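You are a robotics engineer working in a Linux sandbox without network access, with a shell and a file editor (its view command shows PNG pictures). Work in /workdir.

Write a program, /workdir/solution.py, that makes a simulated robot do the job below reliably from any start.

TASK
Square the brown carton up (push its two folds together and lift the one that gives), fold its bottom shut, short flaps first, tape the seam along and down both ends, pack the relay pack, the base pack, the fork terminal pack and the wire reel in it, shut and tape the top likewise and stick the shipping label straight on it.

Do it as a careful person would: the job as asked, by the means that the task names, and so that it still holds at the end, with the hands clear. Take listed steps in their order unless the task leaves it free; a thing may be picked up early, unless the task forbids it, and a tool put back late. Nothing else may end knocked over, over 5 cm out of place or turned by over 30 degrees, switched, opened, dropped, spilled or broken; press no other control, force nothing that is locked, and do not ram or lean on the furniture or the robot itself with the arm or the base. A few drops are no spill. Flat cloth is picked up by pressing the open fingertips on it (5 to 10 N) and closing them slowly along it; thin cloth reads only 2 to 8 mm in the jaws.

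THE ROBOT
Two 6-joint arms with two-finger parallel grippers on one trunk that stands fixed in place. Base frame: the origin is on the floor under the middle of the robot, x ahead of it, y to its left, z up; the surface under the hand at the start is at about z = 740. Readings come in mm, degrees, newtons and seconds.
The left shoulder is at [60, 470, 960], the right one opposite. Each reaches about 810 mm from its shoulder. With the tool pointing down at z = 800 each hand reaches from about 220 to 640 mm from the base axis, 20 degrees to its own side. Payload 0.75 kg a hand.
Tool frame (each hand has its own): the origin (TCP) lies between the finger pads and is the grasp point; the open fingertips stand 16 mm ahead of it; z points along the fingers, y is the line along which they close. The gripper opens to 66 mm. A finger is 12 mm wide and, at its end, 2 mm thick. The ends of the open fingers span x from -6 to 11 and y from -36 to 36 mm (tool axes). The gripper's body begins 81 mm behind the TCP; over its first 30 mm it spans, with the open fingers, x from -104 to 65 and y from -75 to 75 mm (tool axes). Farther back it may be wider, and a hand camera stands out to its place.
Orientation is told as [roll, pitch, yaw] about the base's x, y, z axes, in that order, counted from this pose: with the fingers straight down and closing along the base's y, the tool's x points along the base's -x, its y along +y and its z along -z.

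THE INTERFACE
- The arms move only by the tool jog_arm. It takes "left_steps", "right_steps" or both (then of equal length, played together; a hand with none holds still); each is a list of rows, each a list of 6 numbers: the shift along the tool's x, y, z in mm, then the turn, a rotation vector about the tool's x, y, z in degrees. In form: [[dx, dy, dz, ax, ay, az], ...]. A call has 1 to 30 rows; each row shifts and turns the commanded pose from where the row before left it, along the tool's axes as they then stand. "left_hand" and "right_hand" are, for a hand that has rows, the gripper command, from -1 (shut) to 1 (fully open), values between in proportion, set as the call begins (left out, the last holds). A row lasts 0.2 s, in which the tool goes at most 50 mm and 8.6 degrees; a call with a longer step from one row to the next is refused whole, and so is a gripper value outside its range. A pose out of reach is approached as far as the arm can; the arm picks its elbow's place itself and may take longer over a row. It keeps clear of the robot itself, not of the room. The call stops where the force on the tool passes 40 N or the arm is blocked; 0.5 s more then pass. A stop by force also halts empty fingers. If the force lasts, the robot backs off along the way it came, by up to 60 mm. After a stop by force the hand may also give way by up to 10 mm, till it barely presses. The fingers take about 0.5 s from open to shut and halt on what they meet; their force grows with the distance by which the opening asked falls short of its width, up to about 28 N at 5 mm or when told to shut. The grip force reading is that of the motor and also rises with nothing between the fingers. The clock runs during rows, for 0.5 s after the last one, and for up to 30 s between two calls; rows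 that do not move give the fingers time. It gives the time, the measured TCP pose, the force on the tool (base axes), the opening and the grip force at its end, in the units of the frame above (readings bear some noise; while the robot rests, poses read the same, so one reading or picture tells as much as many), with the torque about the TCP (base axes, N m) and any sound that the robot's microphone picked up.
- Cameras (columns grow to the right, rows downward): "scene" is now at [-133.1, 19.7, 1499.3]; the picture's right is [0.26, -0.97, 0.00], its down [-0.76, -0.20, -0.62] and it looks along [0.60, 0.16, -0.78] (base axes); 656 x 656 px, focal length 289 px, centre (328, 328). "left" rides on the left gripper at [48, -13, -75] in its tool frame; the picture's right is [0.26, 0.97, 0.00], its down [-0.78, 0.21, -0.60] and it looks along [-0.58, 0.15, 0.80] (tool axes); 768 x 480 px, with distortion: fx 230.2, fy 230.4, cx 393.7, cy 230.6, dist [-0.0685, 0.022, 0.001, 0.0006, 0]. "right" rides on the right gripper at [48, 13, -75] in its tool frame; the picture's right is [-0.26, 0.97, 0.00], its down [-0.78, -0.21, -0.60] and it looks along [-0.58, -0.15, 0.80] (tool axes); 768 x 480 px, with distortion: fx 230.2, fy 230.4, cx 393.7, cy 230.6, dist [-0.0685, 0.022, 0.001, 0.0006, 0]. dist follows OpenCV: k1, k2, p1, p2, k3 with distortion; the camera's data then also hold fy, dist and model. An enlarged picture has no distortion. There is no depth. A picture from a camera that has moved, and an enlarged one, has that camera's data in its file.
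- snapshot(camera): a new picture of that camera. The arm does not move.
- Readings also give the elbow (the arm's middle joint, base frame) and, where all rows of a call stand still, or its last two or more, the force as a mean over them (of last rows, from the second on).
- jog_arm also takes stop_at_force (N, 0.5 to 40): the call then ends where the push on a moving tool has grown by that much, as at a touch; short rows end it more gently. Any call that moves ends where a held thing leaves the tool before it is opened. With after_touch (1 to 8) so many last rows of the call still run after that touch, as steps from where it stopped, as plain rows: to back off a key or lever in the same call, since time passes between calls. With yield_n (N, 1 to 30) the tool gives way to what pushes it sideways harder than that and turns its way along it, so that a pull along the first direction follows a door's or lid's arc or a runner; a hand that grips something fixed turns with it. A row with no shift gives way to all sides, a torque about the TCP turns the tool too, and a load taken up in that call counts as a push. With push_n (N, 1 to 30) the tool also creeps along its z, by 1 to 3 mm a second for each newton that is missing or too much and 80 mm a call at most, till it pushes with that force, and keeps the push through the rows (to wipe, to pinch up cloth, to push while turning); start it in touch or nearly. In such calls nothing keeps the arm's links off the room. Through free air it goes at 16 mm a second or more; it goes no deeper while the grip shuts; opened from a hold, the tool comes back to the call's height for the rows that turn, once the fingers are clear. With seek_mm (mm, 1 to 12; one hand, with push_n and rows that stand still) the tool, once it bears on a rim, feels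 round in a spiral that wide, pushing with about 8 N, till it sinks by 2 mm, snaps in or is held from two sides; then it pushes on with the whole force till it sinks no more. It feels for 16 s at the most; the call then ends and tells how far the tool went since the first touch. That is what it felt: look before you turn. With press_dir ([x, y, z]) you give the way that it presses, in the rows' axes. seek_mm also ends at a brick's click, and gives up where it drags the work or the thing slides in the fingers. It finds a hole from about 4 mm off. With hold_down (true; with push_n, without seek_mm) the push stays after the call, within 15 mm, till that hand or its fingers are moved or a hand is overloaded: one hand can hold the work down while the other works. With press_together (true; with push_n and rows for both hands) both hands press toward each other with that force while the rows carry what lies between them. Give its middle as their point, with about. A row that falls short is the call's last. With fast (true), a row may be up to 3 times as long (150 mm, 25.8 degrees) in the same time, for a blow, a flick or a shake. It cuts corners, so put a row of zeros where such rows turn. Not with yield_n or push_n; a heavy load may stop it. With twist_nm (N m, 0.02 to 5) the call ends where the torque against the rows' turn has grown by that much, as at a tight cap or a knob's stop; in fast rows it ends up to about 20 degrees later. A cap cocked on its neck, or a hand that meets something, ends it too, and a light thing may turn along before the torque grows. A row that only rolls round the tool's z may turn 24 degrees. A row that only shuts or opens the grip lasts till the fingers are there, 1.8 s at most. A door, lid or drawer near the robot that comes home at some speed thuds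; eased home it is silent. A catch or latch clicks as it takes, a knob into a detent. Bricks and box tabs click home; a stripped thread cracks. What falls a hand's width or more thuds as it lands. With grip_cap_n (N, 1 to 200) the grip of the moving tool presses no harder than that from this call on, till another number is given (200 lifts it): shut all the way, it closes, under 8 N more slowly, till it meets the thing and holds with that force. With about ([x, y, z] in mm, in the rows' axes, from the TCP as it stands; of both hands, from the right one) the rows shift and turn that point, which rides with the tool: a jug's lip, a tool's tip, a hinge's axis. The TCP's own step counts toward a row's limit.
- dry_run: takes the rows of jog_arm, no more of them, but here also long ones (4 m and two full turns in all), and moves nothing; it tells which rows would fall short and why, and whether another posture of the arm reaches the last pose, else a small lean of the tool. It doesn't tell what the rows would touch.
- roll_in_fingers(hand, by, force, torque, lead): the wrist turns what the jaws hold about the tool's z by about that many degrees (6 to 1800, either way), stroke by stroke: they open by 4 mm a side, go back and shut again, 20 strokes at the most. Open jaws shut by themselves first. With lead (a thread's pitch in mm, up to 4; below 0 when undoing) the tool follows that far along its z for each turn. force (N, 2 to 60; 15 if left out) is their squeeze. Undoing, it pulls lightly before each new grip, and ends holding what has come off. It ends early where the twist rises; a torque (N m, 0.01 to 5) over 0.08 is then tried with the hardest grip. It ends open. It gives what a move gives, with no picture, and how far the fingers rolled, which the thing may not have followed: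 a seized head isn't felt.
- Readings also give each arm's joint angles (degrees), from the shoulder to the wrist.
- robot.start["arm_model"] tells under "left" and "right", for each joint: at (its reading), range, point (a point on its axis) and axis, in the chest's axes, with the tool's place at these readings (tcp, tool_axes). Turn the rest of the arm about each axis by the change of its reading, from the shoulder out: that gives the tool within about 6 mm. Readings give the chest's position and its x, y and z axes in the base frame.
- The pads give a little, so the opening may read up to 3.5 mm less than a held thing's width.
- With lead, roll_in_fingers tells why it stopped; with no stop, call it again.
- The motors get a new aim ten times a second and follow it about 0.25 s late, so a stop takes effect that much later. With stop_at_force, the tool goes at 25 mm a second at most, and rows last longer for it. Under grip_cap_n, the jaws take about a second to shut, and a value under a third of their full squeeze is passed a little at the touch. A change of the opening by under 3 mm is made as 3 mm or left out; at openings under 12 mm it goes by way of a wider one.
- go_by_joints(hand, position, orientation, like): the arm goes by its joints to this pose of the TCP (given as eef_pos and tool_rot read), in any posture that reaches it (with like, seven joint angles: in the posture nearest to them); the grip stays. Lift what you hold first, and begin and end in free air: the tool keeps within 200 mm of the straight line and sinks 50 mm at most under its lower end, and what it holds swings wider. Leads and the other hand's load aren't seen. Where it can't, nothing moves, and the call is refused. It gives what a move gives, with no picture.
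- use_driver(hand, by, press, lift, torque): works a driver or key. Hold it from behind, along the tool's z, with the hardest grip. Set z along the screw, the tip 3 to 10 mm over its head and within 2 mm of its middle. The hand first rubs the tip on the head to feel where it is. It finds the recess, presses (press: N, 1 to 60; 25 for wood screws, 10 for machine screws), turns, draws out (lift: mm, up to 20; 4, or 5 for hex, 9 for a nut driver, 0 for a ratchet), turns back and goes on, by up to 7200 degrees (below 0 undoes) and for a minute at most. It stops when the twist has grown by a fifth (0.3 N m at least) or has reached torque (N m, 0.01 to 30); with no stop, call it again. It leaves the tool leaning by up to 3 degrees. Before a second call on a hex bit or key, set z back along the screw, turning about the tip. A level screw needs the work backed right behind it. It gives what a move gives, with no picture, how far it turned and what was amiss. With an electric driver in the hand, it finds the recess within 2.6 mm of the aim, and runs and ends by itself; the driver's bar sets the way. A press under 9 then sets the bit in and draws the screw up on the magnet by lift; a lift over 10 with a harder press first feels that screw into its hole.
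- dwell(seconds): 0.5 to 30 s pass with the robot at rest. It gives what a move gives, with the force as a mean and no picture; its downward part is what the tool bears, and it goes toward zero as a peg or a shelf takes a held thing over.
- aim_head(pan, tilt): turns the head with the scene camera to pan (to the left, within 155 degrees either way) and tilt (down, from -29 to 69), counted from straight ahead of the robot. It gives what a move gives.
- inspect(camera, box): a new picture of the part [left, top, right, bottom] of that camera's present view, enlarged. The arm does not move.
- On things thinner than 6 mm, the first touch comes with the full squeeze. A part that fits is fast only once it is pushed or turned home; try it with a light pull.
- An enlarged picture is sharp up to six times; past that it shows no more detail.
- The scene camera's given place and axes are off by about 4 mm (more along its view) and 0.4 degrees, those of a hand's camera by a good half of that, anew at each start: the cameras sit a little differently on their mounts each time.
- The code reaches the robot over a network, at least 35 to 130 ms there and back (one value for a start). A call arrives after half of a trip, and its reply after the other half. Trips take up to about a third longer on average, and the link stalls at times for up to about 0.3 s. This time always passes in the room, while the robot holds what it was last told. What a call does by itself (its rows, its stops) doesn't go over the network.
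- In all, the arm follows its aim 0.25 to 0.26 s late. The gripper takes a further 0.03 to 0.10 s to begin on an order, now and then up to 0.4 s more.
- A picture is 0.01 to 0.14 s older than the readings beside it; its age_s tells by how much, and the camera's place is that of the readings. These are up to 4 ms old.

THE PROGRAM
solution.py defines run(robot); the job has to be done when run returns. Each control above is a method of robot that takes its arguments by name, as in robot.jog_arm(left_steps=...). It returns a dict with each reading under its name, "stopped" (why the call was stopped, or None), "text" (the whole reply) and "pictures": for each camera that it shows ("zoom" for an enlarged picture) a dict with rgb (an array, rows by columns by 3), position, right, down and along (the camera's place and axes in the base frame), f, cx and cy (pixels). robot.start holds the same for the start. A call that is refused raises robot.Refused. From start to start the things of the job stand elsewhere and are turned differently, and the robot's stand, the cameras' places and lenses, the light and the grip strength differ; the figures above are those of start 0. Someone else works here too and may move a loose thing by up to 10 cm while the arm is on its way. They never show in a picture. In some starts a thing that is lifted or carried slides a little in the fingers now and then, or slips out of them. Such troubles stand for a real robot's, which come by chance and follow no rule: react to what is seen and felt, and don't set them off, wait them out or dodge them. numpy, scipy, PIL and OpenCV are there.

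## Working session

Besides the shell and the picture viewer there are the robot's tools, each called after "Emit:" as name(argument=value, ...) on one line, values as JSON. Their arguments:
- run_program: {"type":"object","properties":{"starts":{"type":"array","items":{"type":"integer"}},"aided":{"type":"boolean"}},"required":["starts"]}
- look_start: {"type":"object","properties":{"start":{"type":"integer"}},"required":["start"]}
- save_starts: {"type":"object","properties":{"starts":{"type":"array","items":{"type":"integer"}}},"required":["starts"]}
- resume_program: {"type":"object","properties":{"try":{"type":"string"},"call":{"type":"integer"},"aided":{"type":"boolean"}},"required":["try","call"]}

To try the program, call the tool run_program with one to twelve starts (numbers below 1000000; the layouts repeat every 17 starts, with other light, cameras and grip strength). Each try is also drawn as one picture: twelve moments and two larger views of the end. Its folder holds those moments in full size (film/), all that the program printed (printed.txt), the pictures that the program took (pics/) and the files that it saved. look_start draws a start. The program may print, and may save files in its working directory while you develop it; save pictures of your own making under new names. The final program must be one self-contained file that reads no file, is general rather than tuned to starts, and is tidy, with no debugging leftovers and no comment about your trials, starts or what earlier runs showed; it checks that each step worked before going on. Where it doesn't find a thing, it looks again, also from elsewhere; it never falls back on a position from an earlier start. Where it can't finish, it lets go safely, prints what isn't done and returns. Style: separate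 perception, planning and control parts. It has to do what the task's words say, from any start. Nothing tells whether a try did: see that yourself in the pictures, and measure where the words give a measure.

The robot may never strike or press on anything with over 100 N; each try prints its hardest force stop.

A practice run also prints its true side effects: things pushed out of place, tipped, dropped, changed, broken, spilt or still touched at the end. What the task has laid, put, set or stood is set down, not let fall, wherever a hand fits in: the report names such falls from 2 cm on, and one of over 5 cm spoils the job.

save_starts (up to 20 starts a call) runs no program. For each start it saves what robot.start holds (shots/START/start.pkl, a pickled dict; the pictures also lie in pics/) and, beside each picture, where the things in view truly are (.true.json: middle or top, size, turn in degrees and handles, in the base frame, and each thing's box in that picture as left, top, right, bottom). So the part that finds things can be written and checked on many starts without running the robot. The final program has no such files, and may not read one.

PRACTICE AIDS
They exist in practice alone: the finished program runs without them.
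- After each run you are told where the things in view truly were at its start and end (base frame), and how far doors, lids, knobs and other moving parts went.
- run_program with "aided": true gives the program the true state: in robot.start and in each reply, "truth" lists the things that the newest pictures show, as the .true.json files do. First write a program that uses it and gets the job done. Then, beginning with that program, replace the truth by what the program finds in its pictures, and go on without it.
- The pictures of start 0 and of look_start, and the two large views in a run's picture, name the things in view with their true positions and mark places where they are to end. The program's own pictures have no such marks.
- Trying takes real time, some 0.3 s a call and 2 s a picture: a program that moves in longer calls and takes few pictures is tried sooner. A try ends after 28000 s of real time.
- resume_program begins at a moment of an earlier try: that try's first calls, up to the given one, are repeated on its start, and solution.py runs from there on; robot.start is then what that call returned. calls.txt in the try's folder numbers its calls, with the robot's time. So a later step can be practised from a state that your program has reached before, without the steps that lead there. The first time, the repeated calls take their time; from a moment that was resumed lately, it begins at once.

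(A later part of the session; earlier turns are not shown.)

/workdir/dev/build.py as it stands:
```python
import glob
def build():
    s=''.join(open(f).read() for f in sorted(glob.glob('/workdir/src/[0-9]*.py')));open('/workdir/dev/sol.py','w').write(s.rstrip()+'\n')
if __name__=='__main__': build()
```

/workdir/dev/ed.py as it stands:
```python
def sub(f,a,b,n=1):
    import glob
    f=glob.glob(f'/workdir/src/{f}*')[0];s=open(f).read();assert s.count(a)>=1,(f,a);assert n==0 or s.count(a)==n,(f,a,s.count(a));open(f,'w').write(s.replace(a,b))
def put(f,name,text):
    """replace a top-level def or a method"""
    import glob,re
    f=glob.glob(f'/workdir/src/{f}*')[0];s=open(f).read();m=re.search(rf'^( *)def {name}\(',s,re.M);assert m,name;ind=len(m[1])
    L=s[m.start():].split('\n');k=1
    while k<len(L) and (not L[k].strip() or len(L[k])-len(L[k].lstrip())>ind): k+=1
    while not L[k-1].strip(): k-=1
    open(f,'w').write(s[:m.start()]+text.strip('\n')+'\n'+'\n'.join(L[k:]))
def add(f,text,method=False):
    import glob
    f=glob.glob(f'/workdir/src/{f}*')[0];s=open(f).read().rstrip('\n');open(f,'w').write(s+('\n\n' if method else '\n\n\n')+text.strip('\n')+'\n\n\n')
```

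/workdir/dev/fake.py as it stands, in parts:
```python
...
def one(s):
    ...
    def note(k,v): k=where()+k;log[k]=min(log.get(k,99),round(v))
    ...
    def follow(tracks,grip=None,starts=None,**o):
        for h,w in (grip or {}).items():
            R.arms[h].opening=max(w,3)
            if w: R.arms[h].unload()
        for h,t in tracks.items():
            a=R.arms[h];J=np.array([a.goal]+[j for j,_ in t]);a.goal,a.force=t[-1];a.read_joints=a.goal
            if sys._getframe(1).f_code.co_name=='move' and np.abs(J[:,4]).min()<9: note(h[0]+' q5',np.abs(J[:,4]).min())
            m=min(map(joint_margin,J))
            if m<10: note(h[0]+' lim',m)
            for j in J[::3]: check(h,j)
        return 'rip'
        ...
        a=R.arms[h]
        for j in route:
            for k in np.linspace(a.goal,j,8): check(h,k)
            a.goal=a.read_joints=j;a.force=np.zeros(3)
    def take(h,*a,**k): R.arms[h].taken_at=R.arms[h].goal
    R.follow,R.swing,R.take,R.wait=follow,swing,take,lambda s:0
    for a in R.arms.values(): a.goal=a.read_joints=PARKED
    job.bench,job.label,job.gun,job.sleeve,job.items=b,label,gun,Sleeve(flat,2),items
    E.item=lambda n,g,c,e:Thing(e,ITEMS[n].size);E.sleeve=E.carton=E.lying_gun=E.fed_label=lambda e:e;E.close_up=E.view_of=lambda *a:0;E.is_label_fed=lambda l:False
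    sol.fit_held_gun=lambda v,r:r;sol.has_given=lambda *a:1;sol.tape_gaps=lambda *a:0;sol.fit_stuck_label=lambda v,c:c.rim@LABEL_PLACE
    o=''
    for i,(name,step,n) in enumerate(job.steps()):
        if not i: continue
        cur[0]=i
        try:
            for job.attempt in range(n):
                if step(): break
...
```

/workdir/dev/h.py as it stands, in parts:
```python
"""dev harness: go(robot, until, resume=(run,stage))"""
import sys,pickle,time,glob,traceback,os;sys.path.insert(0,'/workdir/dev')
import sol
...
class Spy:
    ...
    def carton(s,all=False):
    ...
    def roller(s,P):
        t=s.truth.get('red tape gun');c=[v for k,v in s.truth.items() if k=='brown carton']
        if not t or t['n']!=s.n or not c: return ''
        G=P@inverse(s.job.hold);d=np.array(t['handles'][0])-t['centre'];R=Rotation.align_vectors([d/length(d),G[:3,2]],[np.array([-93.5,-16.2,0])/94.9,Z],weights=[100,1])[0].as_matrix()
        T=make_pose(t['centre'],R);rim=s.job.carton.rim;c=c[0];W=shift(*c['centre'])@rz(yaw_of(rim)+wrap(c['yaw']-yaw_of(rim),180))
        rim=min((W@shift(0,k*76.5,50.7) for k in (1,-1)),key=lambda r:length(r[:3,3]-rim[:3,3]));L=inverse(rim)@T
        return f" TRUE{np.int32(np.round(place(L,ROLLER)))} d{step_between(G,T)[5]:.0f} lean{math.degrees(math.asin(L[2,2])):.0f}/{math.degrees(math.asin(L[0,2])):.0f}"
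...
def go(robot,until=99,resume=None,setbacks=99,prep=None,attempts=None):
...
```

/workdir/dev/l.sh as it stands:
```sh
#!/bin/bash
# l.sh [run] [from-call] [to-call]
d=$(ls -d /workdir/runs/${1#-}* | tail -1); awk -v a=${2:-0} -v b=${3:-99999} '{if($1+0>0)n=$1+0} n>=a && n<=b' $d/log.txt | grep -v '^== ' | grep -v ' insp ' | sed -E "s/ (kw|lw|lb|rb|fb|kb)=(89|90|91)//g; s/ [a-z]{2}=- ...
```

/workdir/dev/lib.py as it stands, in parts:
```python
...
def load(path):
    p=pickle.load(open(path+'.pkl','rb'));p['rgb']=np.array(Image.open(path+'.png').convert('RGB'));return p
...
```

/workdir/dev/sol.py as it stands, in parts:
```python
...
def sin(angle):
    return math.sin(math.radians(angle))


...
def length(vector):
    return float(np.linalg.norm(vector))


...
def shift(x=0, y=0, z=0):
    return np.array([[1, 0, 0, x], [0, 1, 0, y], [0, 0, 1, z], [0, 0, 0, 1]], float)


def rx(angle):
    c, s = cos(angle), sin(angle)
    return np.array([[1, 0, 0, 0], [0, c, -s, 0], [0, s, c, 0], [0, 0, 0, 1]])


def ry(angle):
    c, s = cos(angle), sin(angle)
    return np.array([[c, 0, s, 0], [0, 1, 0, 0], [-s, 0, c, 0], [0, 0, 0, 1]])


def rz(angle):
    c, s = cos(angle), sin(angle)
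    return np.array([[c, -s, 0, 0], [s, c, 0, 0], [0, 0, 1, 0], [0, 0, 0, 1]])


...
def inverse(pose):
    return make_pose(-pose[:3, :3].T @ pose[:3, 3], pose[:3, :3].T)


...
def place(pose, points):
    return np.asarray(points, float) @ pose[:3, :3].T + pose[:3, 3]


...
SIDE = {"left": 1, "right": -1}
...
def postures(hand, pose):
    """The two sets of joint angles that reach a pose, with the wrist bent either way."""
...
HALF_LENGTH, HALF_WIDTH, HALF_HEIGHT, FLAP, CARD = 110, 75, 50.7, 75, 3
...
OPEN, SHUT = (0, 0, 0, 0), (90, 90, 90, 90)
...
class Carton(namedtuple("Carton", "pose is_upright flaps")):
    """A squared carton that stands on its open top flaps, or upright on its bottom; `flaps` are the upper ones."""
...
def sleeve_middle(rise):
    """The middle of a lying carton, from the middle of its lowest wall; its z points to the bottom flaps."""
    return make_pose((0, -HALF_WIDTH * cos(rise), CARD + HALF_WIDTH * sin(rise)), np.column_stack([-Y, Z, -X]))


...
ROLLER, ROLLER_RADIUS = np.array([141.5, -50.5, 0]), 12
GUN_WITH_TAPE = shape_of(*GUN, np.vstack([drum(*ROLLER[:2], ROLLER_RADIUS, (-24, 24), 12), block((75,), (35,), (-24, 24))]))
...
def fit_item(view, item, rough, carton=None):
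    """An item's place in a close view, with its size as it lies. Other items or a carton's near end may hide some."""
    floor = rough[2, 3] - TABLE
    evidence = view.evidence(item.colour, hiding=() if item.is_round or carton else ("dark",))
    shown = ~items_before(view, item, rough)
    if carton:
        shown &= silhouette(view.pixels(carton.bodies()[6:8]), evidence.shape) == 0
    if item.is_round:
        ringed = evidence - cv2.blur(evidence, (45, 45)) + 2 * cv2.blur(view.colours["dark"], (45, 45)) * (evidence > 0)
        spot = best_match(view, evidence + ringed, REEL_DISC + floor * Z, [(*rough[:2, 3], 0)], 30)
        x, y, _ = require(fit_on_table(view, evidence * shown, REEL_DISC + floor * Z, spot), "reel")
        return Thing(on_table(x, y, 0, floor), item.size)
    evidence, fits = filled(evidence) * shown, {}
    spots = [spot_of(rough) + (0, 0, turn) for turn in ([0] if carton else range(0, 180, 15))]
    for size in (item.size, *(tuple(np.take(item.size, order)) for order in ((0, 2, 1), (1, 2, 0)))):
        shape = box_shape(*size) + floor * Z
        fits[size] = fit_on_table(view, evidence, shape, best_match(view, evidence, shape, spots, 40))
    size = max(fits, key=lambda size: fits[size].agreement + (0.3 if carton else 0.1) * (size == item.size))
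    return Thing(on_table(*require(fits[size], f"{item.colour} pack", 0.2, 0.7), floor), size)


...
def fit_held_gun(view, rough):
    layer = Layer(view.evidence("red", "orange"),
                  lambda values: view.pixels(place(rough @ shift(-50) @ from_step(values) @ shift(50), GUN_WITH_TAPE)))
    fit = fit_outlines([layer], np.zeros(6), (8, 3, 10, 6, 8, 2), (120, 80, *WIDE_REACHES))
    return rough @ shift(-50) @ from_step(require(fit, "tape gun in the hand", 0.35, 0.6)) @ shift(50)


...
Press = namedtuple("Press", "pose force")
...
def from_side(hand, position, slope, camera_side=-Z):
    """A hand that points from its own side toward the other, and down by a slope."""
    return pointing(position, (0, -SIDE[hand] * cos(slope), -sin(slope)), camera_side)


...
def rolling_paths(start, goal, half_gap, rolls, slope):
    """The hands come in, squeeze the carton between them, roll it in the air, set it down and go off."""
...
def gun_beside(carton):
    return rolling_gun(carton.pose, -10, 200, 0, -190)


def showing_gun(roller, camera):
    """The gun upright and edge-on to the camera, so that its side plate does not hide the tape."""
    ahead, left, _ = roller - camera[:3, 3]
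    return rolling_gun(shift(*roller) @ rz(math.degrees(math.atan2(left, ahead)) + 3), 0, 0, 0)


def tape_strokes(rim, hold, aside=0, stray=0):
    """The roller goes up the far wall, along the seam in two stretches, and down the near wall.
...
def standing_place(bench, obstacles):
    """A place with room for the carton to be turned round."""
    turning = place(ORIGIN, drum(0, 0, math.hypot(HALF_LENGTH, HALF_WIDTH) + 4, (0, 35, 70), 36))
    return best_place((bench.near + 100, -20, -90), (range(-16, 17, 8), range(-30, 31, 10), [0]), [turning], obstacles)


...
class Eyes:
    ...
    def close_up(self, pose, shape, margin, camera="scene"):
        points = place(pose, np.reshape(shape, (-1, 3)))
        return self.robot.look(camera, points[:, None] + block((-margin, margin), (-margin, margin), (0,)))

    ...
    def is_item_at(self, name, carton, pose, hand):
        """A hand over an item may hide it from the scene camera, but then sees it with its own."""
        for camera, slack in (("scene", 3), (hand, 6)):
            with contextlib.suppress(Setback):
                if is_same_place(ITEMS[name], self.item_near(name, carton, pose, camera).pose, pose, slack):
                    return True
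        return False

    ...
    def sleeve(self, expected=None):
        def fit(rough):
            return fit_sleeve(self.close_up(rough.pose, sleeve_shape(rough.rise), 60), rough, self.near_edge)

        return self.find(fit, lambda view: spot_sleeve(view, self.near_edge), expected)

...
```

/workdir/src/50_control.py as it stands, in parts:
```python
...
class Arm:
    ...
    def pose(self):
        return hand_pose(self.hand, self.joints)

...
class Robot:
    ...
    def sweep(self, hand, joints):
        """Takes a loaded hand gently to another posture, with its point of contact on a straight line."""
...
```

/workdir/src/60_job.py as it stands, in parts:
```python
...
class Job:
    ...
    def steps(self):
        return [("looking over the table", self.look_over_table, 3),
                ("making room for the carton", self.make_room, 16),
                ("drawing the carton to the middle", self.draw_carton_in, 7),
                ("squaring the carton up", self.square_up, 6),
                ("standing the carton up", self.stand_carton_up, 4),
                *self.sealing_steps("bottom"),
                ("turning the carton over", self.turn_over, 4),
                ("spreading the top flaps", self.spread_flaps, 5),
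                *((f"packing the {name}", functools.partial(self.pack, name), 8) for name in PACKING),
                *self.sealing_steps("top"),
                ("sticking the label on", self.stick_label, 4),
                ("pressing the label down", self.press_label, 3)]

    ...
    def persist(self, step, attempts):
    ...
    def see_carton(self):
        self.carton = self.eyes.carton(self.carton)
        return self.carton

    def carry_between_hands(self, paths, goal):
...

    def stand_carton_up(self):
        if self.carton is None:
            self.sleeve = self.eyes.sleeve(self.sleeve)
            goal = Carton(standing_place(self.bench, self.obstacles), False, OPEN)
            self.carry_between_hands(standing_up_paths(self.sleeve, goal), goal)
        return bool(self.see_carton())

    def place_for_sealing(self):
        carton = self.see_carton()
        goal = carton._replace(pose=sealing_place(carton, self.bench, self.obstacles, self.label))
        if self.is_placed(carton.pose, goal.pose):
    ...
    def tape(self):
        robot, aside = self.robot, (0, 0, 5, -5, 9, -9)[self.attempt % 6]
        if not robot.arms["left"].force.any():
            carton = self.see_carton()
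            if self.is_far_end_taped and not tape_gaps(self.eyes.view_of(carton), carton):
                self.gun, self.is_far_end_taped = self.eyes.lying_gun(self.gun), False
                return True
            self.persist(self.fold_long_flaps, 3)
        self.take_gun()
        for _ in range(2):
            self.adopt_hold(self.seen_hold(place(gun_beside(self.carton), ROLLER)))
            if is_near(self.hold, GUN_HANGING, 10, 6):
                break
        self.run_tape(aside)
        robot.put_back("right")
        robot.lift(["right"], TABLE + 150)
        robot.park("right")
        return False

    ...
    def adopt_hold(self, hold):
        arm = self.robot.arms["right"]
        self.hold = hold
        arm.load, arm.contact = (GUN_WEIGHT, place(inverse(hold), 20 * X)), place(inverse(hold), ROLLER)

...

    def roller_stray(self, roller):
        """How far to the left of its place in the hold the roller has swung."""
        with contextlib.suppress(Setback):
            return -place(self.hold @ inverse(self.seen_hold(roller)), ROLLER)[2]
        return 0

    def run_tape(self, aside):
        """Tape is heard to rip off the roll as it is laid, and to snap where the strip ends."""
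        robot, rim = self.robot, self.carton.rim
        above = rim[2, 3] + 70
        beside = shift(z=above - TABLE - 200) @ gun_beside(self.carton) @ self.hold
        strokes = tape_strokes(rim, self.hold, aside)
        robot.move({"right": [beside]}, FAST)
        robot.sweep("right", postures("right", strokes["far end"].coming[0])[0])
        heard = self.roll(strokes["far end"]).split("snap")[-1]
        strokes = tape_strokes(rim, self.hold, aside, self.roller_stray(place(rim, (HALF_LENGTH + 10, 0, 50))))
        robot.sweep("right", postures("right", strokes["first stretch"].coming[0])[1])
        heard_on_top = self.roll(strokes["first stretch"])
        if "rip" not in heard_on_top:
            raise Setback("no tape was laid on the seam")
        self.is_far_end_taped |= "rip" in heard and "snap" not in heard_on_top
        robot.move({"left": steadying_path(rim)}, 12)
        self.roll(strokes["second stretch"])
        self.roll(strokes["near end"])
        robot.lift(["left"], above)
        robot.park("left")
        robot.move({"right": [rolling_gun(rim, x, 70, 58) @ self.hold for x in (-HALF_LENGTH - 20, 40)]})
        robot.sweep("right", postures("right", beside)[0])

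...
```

View /workdir/v/a.png

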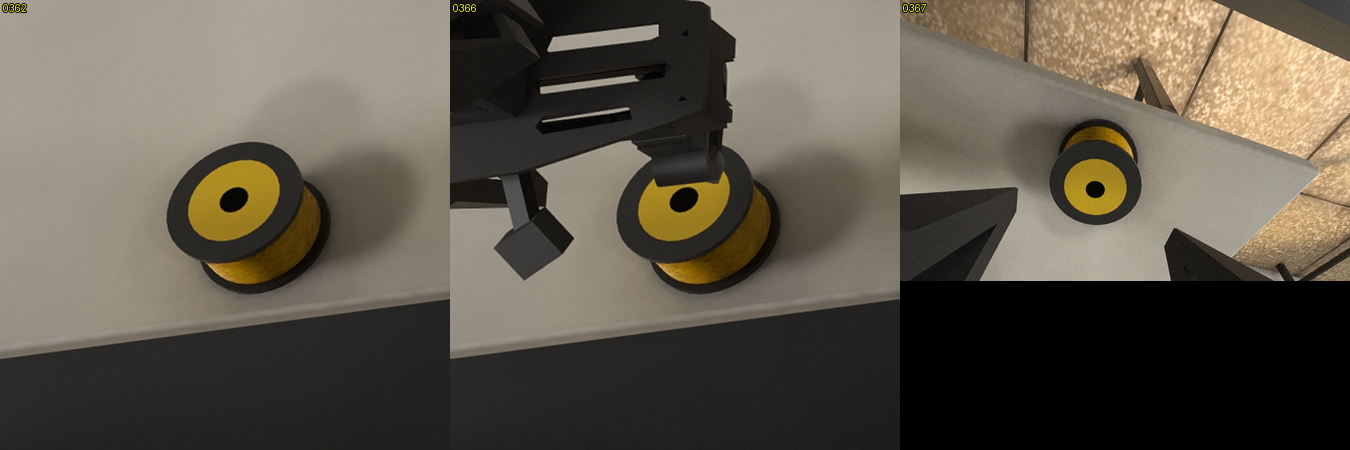

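```bash
cd /workdir; cat > /tmp/e.py <<'E'
import sys;sys.path.insert(0,'/workdir/dev')
from ed import *
add('10','''
class OutOfReach(Setback):
    """An arm could not take up a pose."""
''')
sub('55','(hand, 6)','(hand, 12)')
sub('35','spot), "reel")','spot), "reel", 0.45, 0.6)')
E
python3 /tmp/e.py; bash dev/l.sh 103_start131 178 212 | cut -c1-170 | grep -v "aim_\|snap";echo;  bash dev/l.sh 103_start122 172 203 | cut -c1-170; sed -n 1,135p src/44_carton.py
```

```text
179 t350 jog_ bend_past_square:2017  r[ 311 -276  108] o26 C[323  -4 742] y-91 t0 kw=33 lw=33
180 t357 jog_ bend_past_square:2019  r[ 313 -108  145] o30 C[324  -4 742] y-90 t0
181 t358 jog_ bend_past_square:2019  r[ 314 -107  146] o30 C[325  -4 742] y-90 t0
   fit lying carton [318.   -8.1  -0.2  90.3] 0.57 0.94
183 t363 jog_ bend_past_square:2024  l[320 247 195] o50 C[325  -4 742] y-90 t0
184 t367 jog_ bend_past_square:2025  r[321 -14 107] o26 C[330  -9 742] y-90 t0 kw=135 lw=135
185 t385 dwel bend_past_square:2026  C[330  -9 742] y-90 t0 kw=135 lw=135
186 t392 jog_ bend_past_square:2027  r[ 316 -221  199] o26 C[328  -7 742] y-91 t0 kw=93 lw=93
187 t393 jog_ bend_past_square:2027  r[ 316 -237  211] o26 C[328  -7 742] y-91 t0 kw=93 lw=93
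   fit lying carton [321.3 -10.9  -0.8  92.8] 0.71 0.99
   fit lying carton [321.3 -11.   -0.8  92.8] 0.71 0.99
196 t410 jog_ carry_between_hands:2039  l[324 129 101] o66 r[ 320 -142  101] o66 C[328  -7 742] y-91 t0 kw=93 lw=93
197 t411 jog_ carry_between_hands:2040  l[322 126 102] o66 r[ 320 -141  103] o66 C[328  -7 742] y-91 t0 kw=93 lw=93
198 t418 jog_ carry_between_hands:2041  l[352  63 250] o66 r[ 353 -163  253] o66 C[277 -47 933] y-90 t55
199 t423 jog_ carry_between_hands:2041  l[339  52 127] o66 r[ 343 -155  125] o66 C[350  14 769] y-82 t12 kw=46 lw=46
200 t427 jog_ carry_between_hands:2043  l[352  97 217] o66 r[ 352 -198  216] o66 C[359   6 742] y-82 t0 kw=67 lw=67
   fit carton [305.3 -15.7 -82.1  91.2  -4.4   8.6   4.3   0. ] 0.52 0.60
   fit carton [305.2 -15.6 -82.   91.2  -4.5   8.6   4.7   0. ] 0.53 0.60
   fit carton [305.6 -12.6 -81.9  91.1  -5.   10.9   4.6   0. ] 0.46 0.57
   fit carton [305.6 -12.4 -81.9  91.2  -5.1  10.9   4.7   0. ] 0.41 0.55
SETBACK the carton is not seen as expected
211 t435 jog_ back_off:1885  l[353  97 217] o66 C[359   6 742] y-82 t0 kw=67 lw=67
212 t438 jog_ back_off:1885  l[355 123 301] o66 C[359   6 742] y-82 t0 kw=67 lw=67

172 t331 jog_ bend_past_square:2025  r[393 -11 110] o26 C[399 -10 742] y-92 t0 kw=135 lw=135
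173 t350 dwel bend_past_square:2026  C[399  -9 742] y-92 t0 kw=135 lw=135
174 t356 jog_ bend_past_square:2027  r[ 381 -218  200] o26 C[396  -9 742] y-93 t0 kw=93 lw=93
175 t358 jog_ bend_past_square:2027  r[ 381 -233  210] o26 C[396  -9 742] y-93 t0 kw=93 lw=93
   fit lying carton [394.6  -7.5  -3.   92.4] 0.81 1.00
   fit lying carton [394.6  -7.5  -3.   92.4] 0.81 1.00
184 t375 jog_ carry_between_hands:2039  l[401 130 101] o66 r[ 386 -138  102] o66 C[396  -9 742] y-93 t0 kw=93 lw=93
185 t376 jog_ carry_between_hands:2040  r[ 387 -137  103] o66 C[396  -9 742] y-93 t0 kw=93 lw=93
186 t383 jog_ carry_between_hands:2041  l[390  94 249] o66 r[ 390 -132  251] o66 C[306 -21 938] y-91 t60
187 t387 jog_ carry_between_hands:2041  l[390  93 131] o66 r[ 393 -133  133] o66 C[432 -19 742] y-90 t0
188 t391 jog_ carry_between_hands:2043  l[388 129 215] o66 r[ 389 -168  215] o66 C[432 -19 742] y-90 t0
   fit carton [382.2 -16.2 -89.9  91.1  12.   10.2   0.   65.4] 0.63 0.70
   fit carton [382.2 -16.1 -89.9  91.   12.1  10.2   0.   65.5] 0.65 0.71
   fit carton [382.2 -16.9 -89.8  90.5  13.   10.3   0.   77.4] 0.63 0.71
193 t396 jog_ carry_by_flaps:2049  l[388 129 296] o66 r[ 389 -169  296] o66 C[432 -19 742] y-90 t0
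200 t412 jog_ carry_by_flaps:2051  l[458  35 280] o55 r[305 -69 278] o55 C[432 -19 742] y-90 t0
201 t414 jog_ carry_by_flaps:2052  l[459  34 222] o55 r[307 -67 220] o55 C[432 -19 742] y-90 t0
202 t418 jog_ carry_by_flaps:2053  l[460  33 223] o0 r[306 -67 219] o1 C[432 -19 742] y-90 t0
SETBACK a long flap is not between the fingers
203 t419 jog_ back_off:1885  l[460  33 223] o20 C[432 -19 742] y-90 t0
# ----------------------------------------------------------------------------------------------
# Planning: handling the carton
# ----------------------------------------------------------------------------------------------

ROLLING_HEIGHT, SQUEEZE = 250, 8
HANDS_APART = -10
AJAR = 14


def steps(first, last, most):
    return np.linspace(first, last, max(1, math.ceil(abs(last - first) / most)) + 1)


def from_side(hand, position, slope, camera_side=-Z):
    """A hand that points from its own side toward the other, and down by a slope."""
    return pointing(position, (0, -SIDE[hand] * cos(slope), -sin(slope)), camera_side)


def dragging_paths(way):
    """Open fingertips press on the flat carton and pull against the table's friction; two hands also turn it truly."""
    touches = {"right": from_side("right", (0, -190, 10), 75), "left": from_side("left", (0, 50, 9), 70)}
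    if spare_reach("left", way[0] @ touches["left"]) < 0:
        touches = {"right": from_side("right", (0, -75, 9), 75)}
    paths = {}
    for hand, touch in touches.items():
        path = [way[0] @ shift(z=25) @ touch, Press(way[0] @ touch, -7 * Z)]
        for start, end in itertools.pairwise(pose @ touch for pose in way):
            travel = (end - start)[:3, 3]
            path += [Press(pose, 3.5 * travel / (length(travel) + 2) - 7 * Z) for pose in (start, end)]
        paths[hand] = path + [way[-1] @ shift(z=25) @ touch]
    return paths


def fold_point(rise, radius):
    """A point on the way of the fold that gives, in the lying carton's frame."""
    return np.array([0, -HALF_LENGTH - radius * cos(rise), CARD + radius * sin(rise)])


def pushing_folds(sleeve, rise, push, out=0, up=0):
    """Both hands with the narrow sides of their fingers against the folds.

    A flat carton only gives where the push passes from its upper layer to its lower one,
    so the left fingers lean back a little from their fold while the right ones overhang theirs.
    """
    across, slope = sleeve[:3, 1], np.interp(rise, (25, 55), (77, 42))
    poses = {"left": from_side("left", (0, HALF_LENGTH + 7 + out, 9 * cos(slope) + up), slope),
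             "right": from_side("right", fold_point(rise, 151) + (0, -7 - out, up - 8), 90, -Y)}
    forces = {"left": -0.8 * push * across - 3 * Z * (not up),
              "right": push * (across * cos(rise / 3) - Z * sin(rise / 3)) - 2 * Z * (not up and rise < 5)}
    return {hand: Press(sleeve @ poses[hand], forces[hand]) for hand in SIDE}


def closing_in_paths(sleeve):
    return by_hand([pushing_folds(*sleeve, push, out, up)
                    for push, out, up in ((0, 18, 36), (0, 12, 5), (0, 9, 0), (0, 2, 0), (6, 0, 0))])


def lifting_paths(sleeve, first):
    return by_hand([pushing_folds(sleeve, rise, np.interp(rise, (AJAR, 30, 78), (14, 11, 3)))
                    for rise in steps(first, 78, 10)])


def astride_fold(sleeve, rise, radius=144):
    """The right hand with its fingers on either side of the lifted fold."""
    return sleeve @ from_side("right", fold_point(rise, radius), max(32, 15 + 0.4 * rise), -X)


def raising_path(sleeve, first, last):
    """Near upright the hand bears down, so that the carton does not slide away."""
    return [Press(astride_fold(sleeve, rise), sleeve[:3, 1] * np.interp(rise, (40, 90), (4, 0))
                  - Z * np.interp(rise, (70, 88, 106, 120, 135), (0, 11, 11, 7, 4))) for rise in steps(first, last, 10)]


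def squeezing(frame, half_gap, roll, slope, force=0):
    """Both hands' open fingertips on opposite walls, rolled about the line between them."""
    return {hand: Press(frame @ shift(y=side * half_gap) @ rx(side * slope) @ ry(roll) @ from_side(hand, (0, 0, 0), 0),
                        -side * force * frame[:3, 1]) for hand, side in SIDE.items()}


def by_hand(stages):
    return {hand: [stage[hand] for stage in stages] for hand in stages[0]}


def part_of(paths, first, last=None):
    return {hand: path[first:last] for hand, path in paths.items()}


def rolling_paths(start, goal, half_gap, rolls, slope):
    """The hands come in, squeeze the carton between them, roll it in the air, set it down and go off."""
    high = shift(z=TABLE + ROLLING_HEIGHT - goal[2, 3]) @ goal

    def stage(frame, up, roll, slope, out=0, force=0):
        return squeezing(frame @ shift(z=up), half_gap + out + 30 * sin(slope) * abs(sin(roll)), roll, slope, force)

    coming = [stage(start, 90, rolls[0], slope, 25), stage(start, 0, rolls[0], slope, 14)]
    carrying = [(start, 0, rolls[0], slope), (start, 85, rolls[0], 0), *((high, 0, roll, 0) for roll in steps(*rolls, 45)),
                (goal, 25, rolls[1], 10), (goal, -3, rolls[1], 12)]
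    rolling = [stage(*carrying[0]), *(stage(*place, force=SQUEEZE) for place in carrying)]
    going = [stage(goal, up, rolls[1], 12 + up / 8, out) for out, up in ((0, -3), (16, 3), (35, 90))]
    return by_hand(coming), by_hand(rolling), by_hand(going)


def standing_up_paths(sleeve, goal):
    """The fingertips lie one above the other on the short walls, which keeps the carton from folding up."""
    start = sleeve.pose @ shift(*sleeve_middle(sleeve.rise)[:3, 3]) @ shift(z=24)
    return rolling_paths(start, goal.middle @ rz(90) @ shift(24), HALF_LENGTH + CARD + 1, (-90, 0), 11)


def turning_over_paths(carton, goal):
    return rolling_paths(carton.middle @ shift(z=-24), goal.middle @ shift(z=24), HALF_WIDTH + CARD + 1, (-158, 22), 11)


def short_flap_paths(rim):
    """Both hands push the short flaps in and sink astride the end walls, which bends the flaps far past level."""
    way = ((-52, 95), (-52, 56), (4, 42), (2, 10), (4, -32))
    return {hand: [rim @ from_side(hand, (side * (inward - HALF_LENGTH - CARD / 2), -side * 16, up - SHORT_HINGE_DROP), 77)
                   for inward, up in way] for hand, side in SIDE.items()}


def short_flap_bend(rim, pose, opening):
    """How far a hand astride an end wall has its flap bent."""
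    return 90 + bearing(rim[2, 3] - SHORT_HINGE_DROP + CARD - pose[2, 3], opening - CARD)


def long_flap_pinches(is_crosswise):
    """The hands in the frames of their long flaps. On a crosswise carton they keep to their own ends."""
    if is_crosswise:
        return {"left": pointing((-50, 0, 44), (0.55, 0, -1), -X), "right": pointing((50, 0, 44), (-0.1, 0, -1), X)}
    return dict.fromkeys(SIDE, pointing((0, 0, 44), -Z, -X))


def carrying_paths(carton, goal):
    """Each hand takes a long flap by its edge; they carry the carton to its goal, and bend the flaps as it asks."""
    is_crosswise = abs(yaw_of(carton.pose)) > 45
    pinches = long_flap_pinches(is_crosswise)
```

```bash
cd /workdir; for f in runs/103_*; do echo $f $(grep "carry_between_hands:2041" $f/log.txt | sed 's/.*2041 //; s/o66//g; s/  */ /g' | cut -c1-95 | tr '\n' '|'); done | cut -c11-420; ls runs/103_start122/pics | awk -F_ '$1>=184 && $1<=190' | tr '\n' ' '; ls runs/103_start122/film
```

```text
tart108 l[389 93 248] r[ 386 -132 251] C[303 -23 940] y-92 t60 kw=92 lt=-1 lw=92| l[391 92 128] r[ 391 -134 129] C[291 -23 866] y-91 t90 kt=1 kw=91 lt=-1 lw=91| l[370 77 249] r[373 -78 249] C[ 390 -81 1005] y-1 t90 fb=90 kb=90 kt=1 kw=88 lb=92 lw=88 rb=91| l[371 78 170] r[370 -79 167] C[370 -81 885] y179 t90 fb=90 kb=90 kt=1 kw=88 lb=91 lw=88 rb=91| l[372 80 78] r[369 -80 76] C[369 -81 792] y178 t90 fb=90 k
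tart110 l[388 93 249] r[ 391 -134 250] C[300 -23 941] y-90 t61 kw=89 lw=89| l[389 95 127] r[ 391 -134 127] C[287 -22 866] y-90 t90 kw=90 lw=90|
tart111 l[356 94 251] r[ 355 -133 250] C[271 -20 941] y-90 t60 kw=90 lw=90| l[356 95 128] r[ 356 -134 128] C[258 -20 866] y-90 t90 kw=90 lw=90|
tart122 l[390 94 249] r[ 390 -132 251] C[306 -21 938] y-91 t60 kw=91 lw=91| l[390 93 131] r[ 393 -133 133] C[432 -19 742] y-90 t0 kw=89 lw=89 rb=1|
tart123 l[392 95 251] r[ 389 -133 250] C[303 -22 942] y-91 t61 kw=91 lw=91| l[390 94 125] r[ 390 -134 127] C[290 -22 867] y-91 t90 kw=90 lw=90| l[373 79 250] r[373 -79 249] C[ 389 -81 1007] y0 t90 fb=90 ft=1 kb=90 kw=88 lb=90 lw=88 rb=90| l[370 80 180] r[371 -79 181] C[371 -80 897] y179 t90 fb=90 ft=1 kb=90 kw=88 lb=90 lw=88 rb=90| l[370 81 77] r[371 -82 76] C[370 -81 792] y179 t90 fb=90 ft=1 kb=90 kw=88 lb
tart124 l[351 92 250] r[ 348 -132 250] C[255 -25 943] y-92 t61 kw=92 lw=92| l[351 93 126] r[ 351 -133 126] C[244 -25 866] y-92 t90 kw=91 lw=91| l[332 77 249] r[335 -78 247] C[ 340 -84 1007] y-1 t90 fb=90 ft=1 kb=90 kt=1 kw=88 lb=90 lw=88 | l[329 77 181] r[331 -79 180] C[327 -85 902] y179 t91 fb=90 ft=1 kb=90 kt=1 kw=88 lb=90 lw=88 r| l[330 80 75] r[332 -82 72] C[327 -84 794] y179 t91 fb=90 ft=1 kb=90 kt=1 k
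tart130 l[353 93 251] r[ 354 -134 252] C[277 -23 927] y-92 t50 kw=91 lw=92| l[355 94 126] r[ 352 -133 128] C[253 -22 866] y-94 t90 kw=93 lw=94|
tart131 l[352 63 250] r[ 353 -163 253] C[277 -47 933] y-90 t55 kw=90 lw=90| l[339 52 127] r[ 343 -155 125] C[350 14 769] y-82 t12 kw=46 lw=46 rb=2|
tart133 l[356 95 250] r[ 358 -136 252] C[272 -19 934] y-89 t56 kw=89 lw=89| l[355 95 125] r[ 359 -136 127] C[255 -19 866] y-89 t90 kw=88 lw=89| l[336 41 251] r[ 336 -120 253] C[ 352 -115 1006] y0 t90 fb=90 ft=1 kb=90 kt=1 kw=90 lb=94 lw=9| l[331 42 169] r[ 334 -121 170] C[ 329 -117 889] y179 t91 fb=90 ft=1 kb=90 kt=1 kw=90 lb=93 lw=| l[333 43 75] r[ 328 -122 72] C[ 326 -117 792] y177 t90 fb=90 ft=1 kb=90 kt
tart135 l[347 66 251] r[ 346 -164 250] C[264 -51 933] y-90 t55 kw=90 lw=90| l[346 64 130] r[ 347 -166 126] C[245 -51 866] y-89 t90 kw=89 lw=89| l[324 80 251] r[324 -81 252] C[ 338 -78 1010] y0 t90 fb=91 kb=91 kw=90 lb=95 lw=90 rb=95| l[325 82 195] r[320 -80 193] C[320 -77 910] y-180 t90 fb=91 kb=91 kw=90 lb=94 lw=90 rb=95| l[320 82 78] r[319 -83 75] C[320 -77 792] y-179 t90 fb=91 kb=91 kw=90 lb=94 lw=90 rb=
tart136 l[355 93 253] r[ 354 -132 249] C[260 -18 942] y-89 t62 kw=90 lw=90| l[353 93 128] r[ 356 -134 127] C[247 -18 866] y-87 t90 kw=88 lw=88| l[327 77 251] r[330 -79 249] C[ 342 -74 1005] y1 t90 fb=90 ft=1 kb=90 kw=89 lb=92 lw=89 rb=93| l[326 80 169] r[326 -78 171] C[320 -73 889] y-179 t91 fb=90 ft=1 kb=90 kw=89 lb=92 lw=89 rb=92| l[326 80 76] r[326 -81 75] o65 C[319 -74 793] y-179 t90 fb=90 ft=1 kb=90 kw
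tart137 l[353 93 251] r[ 349 -133 249] C[263 -24 942] y-91 t61 kw=91 lw=91| l[351 94 125] r[ 350 -133 125] C[251 -23 866] y-91 t90 kw=90 lw=90| l[326 78 250] r[325 -78 249] C[ 343 -81 1007] y-1 t90 fb=90 ft=1 kb=90 kt=1 kw=89 lb=91 lw=89 | l[326 80 182] r[324 -79 182] C[325 -82 904] y179 t91 fb=90 ft=1 kb=90 kt=1 kw=89 lb=90 lw=89 r| l[325 82 75] r[326 -81 73] C[328 -80 795] y-180 t91 fb=90 ft=1 kb=90 kt=1 
187_zoom.json 187_zoom.png 00_0s.png
01_25s.png
02_51s.png
03_78s.png
04_110s.png
05_140s.png
06_175s.png
07_226s.png
08_286s.png
09_370s.png
10_458s.png
11_541s.png
```

```bash
cd /workdir; cat > /tmp/e.py <<'E'
import sys;sys.path.insert(0,'/workdir/dev')
from ed import *
put('44','squeezing','''
def squeezing(frame, half_gap, roll, slope, toe, force):
    """Both hands' open fingertips on opposite walls, rolled about the line between them and toed in on one tip."""
    half_gap += 30 * abs(sin(slope * abs(sin(roll)) - toe))
    return {hand: Press(frame @ shift(y=side * half_gap) @ rx(side * slope) @ ry(roll) @ rz(side * toe)
                        @ from_side(hand, (0, 0, 0), 0), -side * force * frame[:3, 1]) for hand, side in SIDE.items()}
''')
sub('44','def rolling_paths(start, goal, half_gap, rolls, slope):','def rolling_paths(start, goal, half_gap, rolls, slope, toe=0):')
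sub('44','half_gap + out + 30 * sin(slope) * abs(sin(roll)), roll, slope, force)','half_gap + out, roll, slope, toe, force)')
put('44','standing_up_paths','''
def standing_up_paths(sleeve, goal):
    """The lower fingertips bear on the middle of the short walls; the upper ones keep the carton from folding up."""
    start = sleeve.pose @ shift(*sleeve_middle(sleeve.rise)[:3, 3]) @ shift(z=27)
    return rolling_paths(start, goal.middle @ rz(90) @ shift(27), HALF_LENGTH + CARD + 1, (-90, 0), 13, 3)
''')
put('60','stand_carton_up','''
    def stand_carton_up(self):
        with contextlib.suppress(Setback):
            if self.carton and np.abs(self.see_carton().flaps).max() < 30:
                return True
        self.persist(self.square_up, 4)
        goal = Carton(standing_place(self.bench, self.obstacles), False, OPEN)
        self.carry_between_hands(standing_up_paths(self.sleeve, goal), goal)
        return False
''')
put('60','seen_hold','''
    def seen_hold(self):
        """The gun turns in the fingers under its weight and when it is pressed."""
        arm = self.robot.arms["right"]
        rough = arm.pose @ inverse(self.hold)
        return inverse(fit_held_gun(self.eyes.close_up(rough, GUN_WITH_TAPE, 45), rough)) @ arm.pose

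    def show_gun(self, roller):
        self.robot.sweep("right", postures("right", showing_gun(roller, self.robot.mounts["scene"]) @ self.hold)[0])
''')
sub('60','''            self.adopt_hold(self.seen_hold(place(gun_beside(self.carton), ROLLER)))
''','''            self.show_gun(place(gun_beside(self.carton), ROLLER))
            self.adopt_hold(self.seen_hold())
''')
put('60','roller_stray','''
    def roller_stray(self):
        """How far to the left of its place in the hold the roller has swung."""
        with contextlib.suppress(Setback):
            return -place(self.hold @ inverse(self.seen_hold()), ROLLER)[2]
        return 0
''')
sub('60','''        strokes = tape_strokes(rim, self.hold, aside, self.roller_stray(place(rim, (HALF_LENGTH + 10, 0, 50))))
''','''        self.show_gun(place(rim, (HALF_LENGTH + 10, 0, 50)))
        strokes = tape_strokes(rim, self.hold, aside, self.roller_stray())
''')
E
python3 /tmp/e.py; python3 dev/build.py; sed -i 's/E.is_label_fed=lambda l:False/E.is_label_fed=lambda l:False;E.is_item_at=lambda *a:True;job.gun_home=gun/' dev/fake.py
cat >> dev/h.py <<'E'
def gun_looks(job,spy):
    """log what the scene camera makes of the held gun after each call of a stroke"""
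    for name in ('settle','move'):
        def wrap_(orig):
            def f(self,*a,**k):
                r=orig(self,*a,**k)
                if sys._getframe(1).f_code.co_name=='roll' and (orig.__name__=='settle' or len(a[0].get('left',''))==3):
                    try: H=job.seen_hold();P=self.arms['right'].pose;spy.note('   SEEN',np.round(place(inverse(job.carton.rim)@P@inverse(H),ROLLER)),spy.roller(P))
                    except Setback: pass
                return r
            return f
        setattr(Robot,name,wrap_(getattr(Robot,name)))
def auto(robot,cands):
    """which of the (run, call) checkpoints this resumed robot is at"""
    def d(c):
        job=pickle.load(open(glob.glob(f'/workdir/runs/{c[0]}*/ck_{c[1]}.pkl')[0],'rb'))[0]
        t=[float(l.split()[1]) for l in open(glob.glob(f'/workdir/runs/{c[0]}*/calls.txt')[0]) if l.split()[0]==str(c[1])][0]
        return abs(t-robot.start.get('clock',t))+sum(length(a.read_joints-np.delete(robot.start[h+'_joint angles'],2)) for h,a in job.robot.arms.items() if h+'_joint angles' in robot.start)
    return min(cands,key=d)
E
cat > solution.py <<'E'
import sys;sys.path.insert(0,'/workdir/dev')
import h
def run(robot): h.go(robot,setbacks=3,until=8,prep=h.gun_looks)
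E
timeout 500 python3 dev/fake.py 8 11 12 3 2>&1 | tail -8 | cut -c1-350
```

```text
8 FAIL taping the bottom: the tape gun has turned in the fingers tape:2148 take_gun:2176 
11 FAIL taping the bottom: the tape gun has turned in the fingers tape:2148 take_gun:2176 
12 FAIL taping the bottom: the tape gun has turned in the fingers tape:2148 take_gun:2176 
3 FAIL taping the bottom: the tape gun has turned in the fingers tape:2148 take_gun:2176 
```

```bash
cd /workdir; sed -i 's/R.arms\[h\].opening=max(w,3)/R.arms[h].opening=max(w,21 if R.arms[h].is_holding else 3)/' dev/fake.py; timeout 500 python3 dev/fake.py 8 11 12 3 2>&1 | tail -8 | cut -c1-350
```

```text
8 
11 
12 
3 
```

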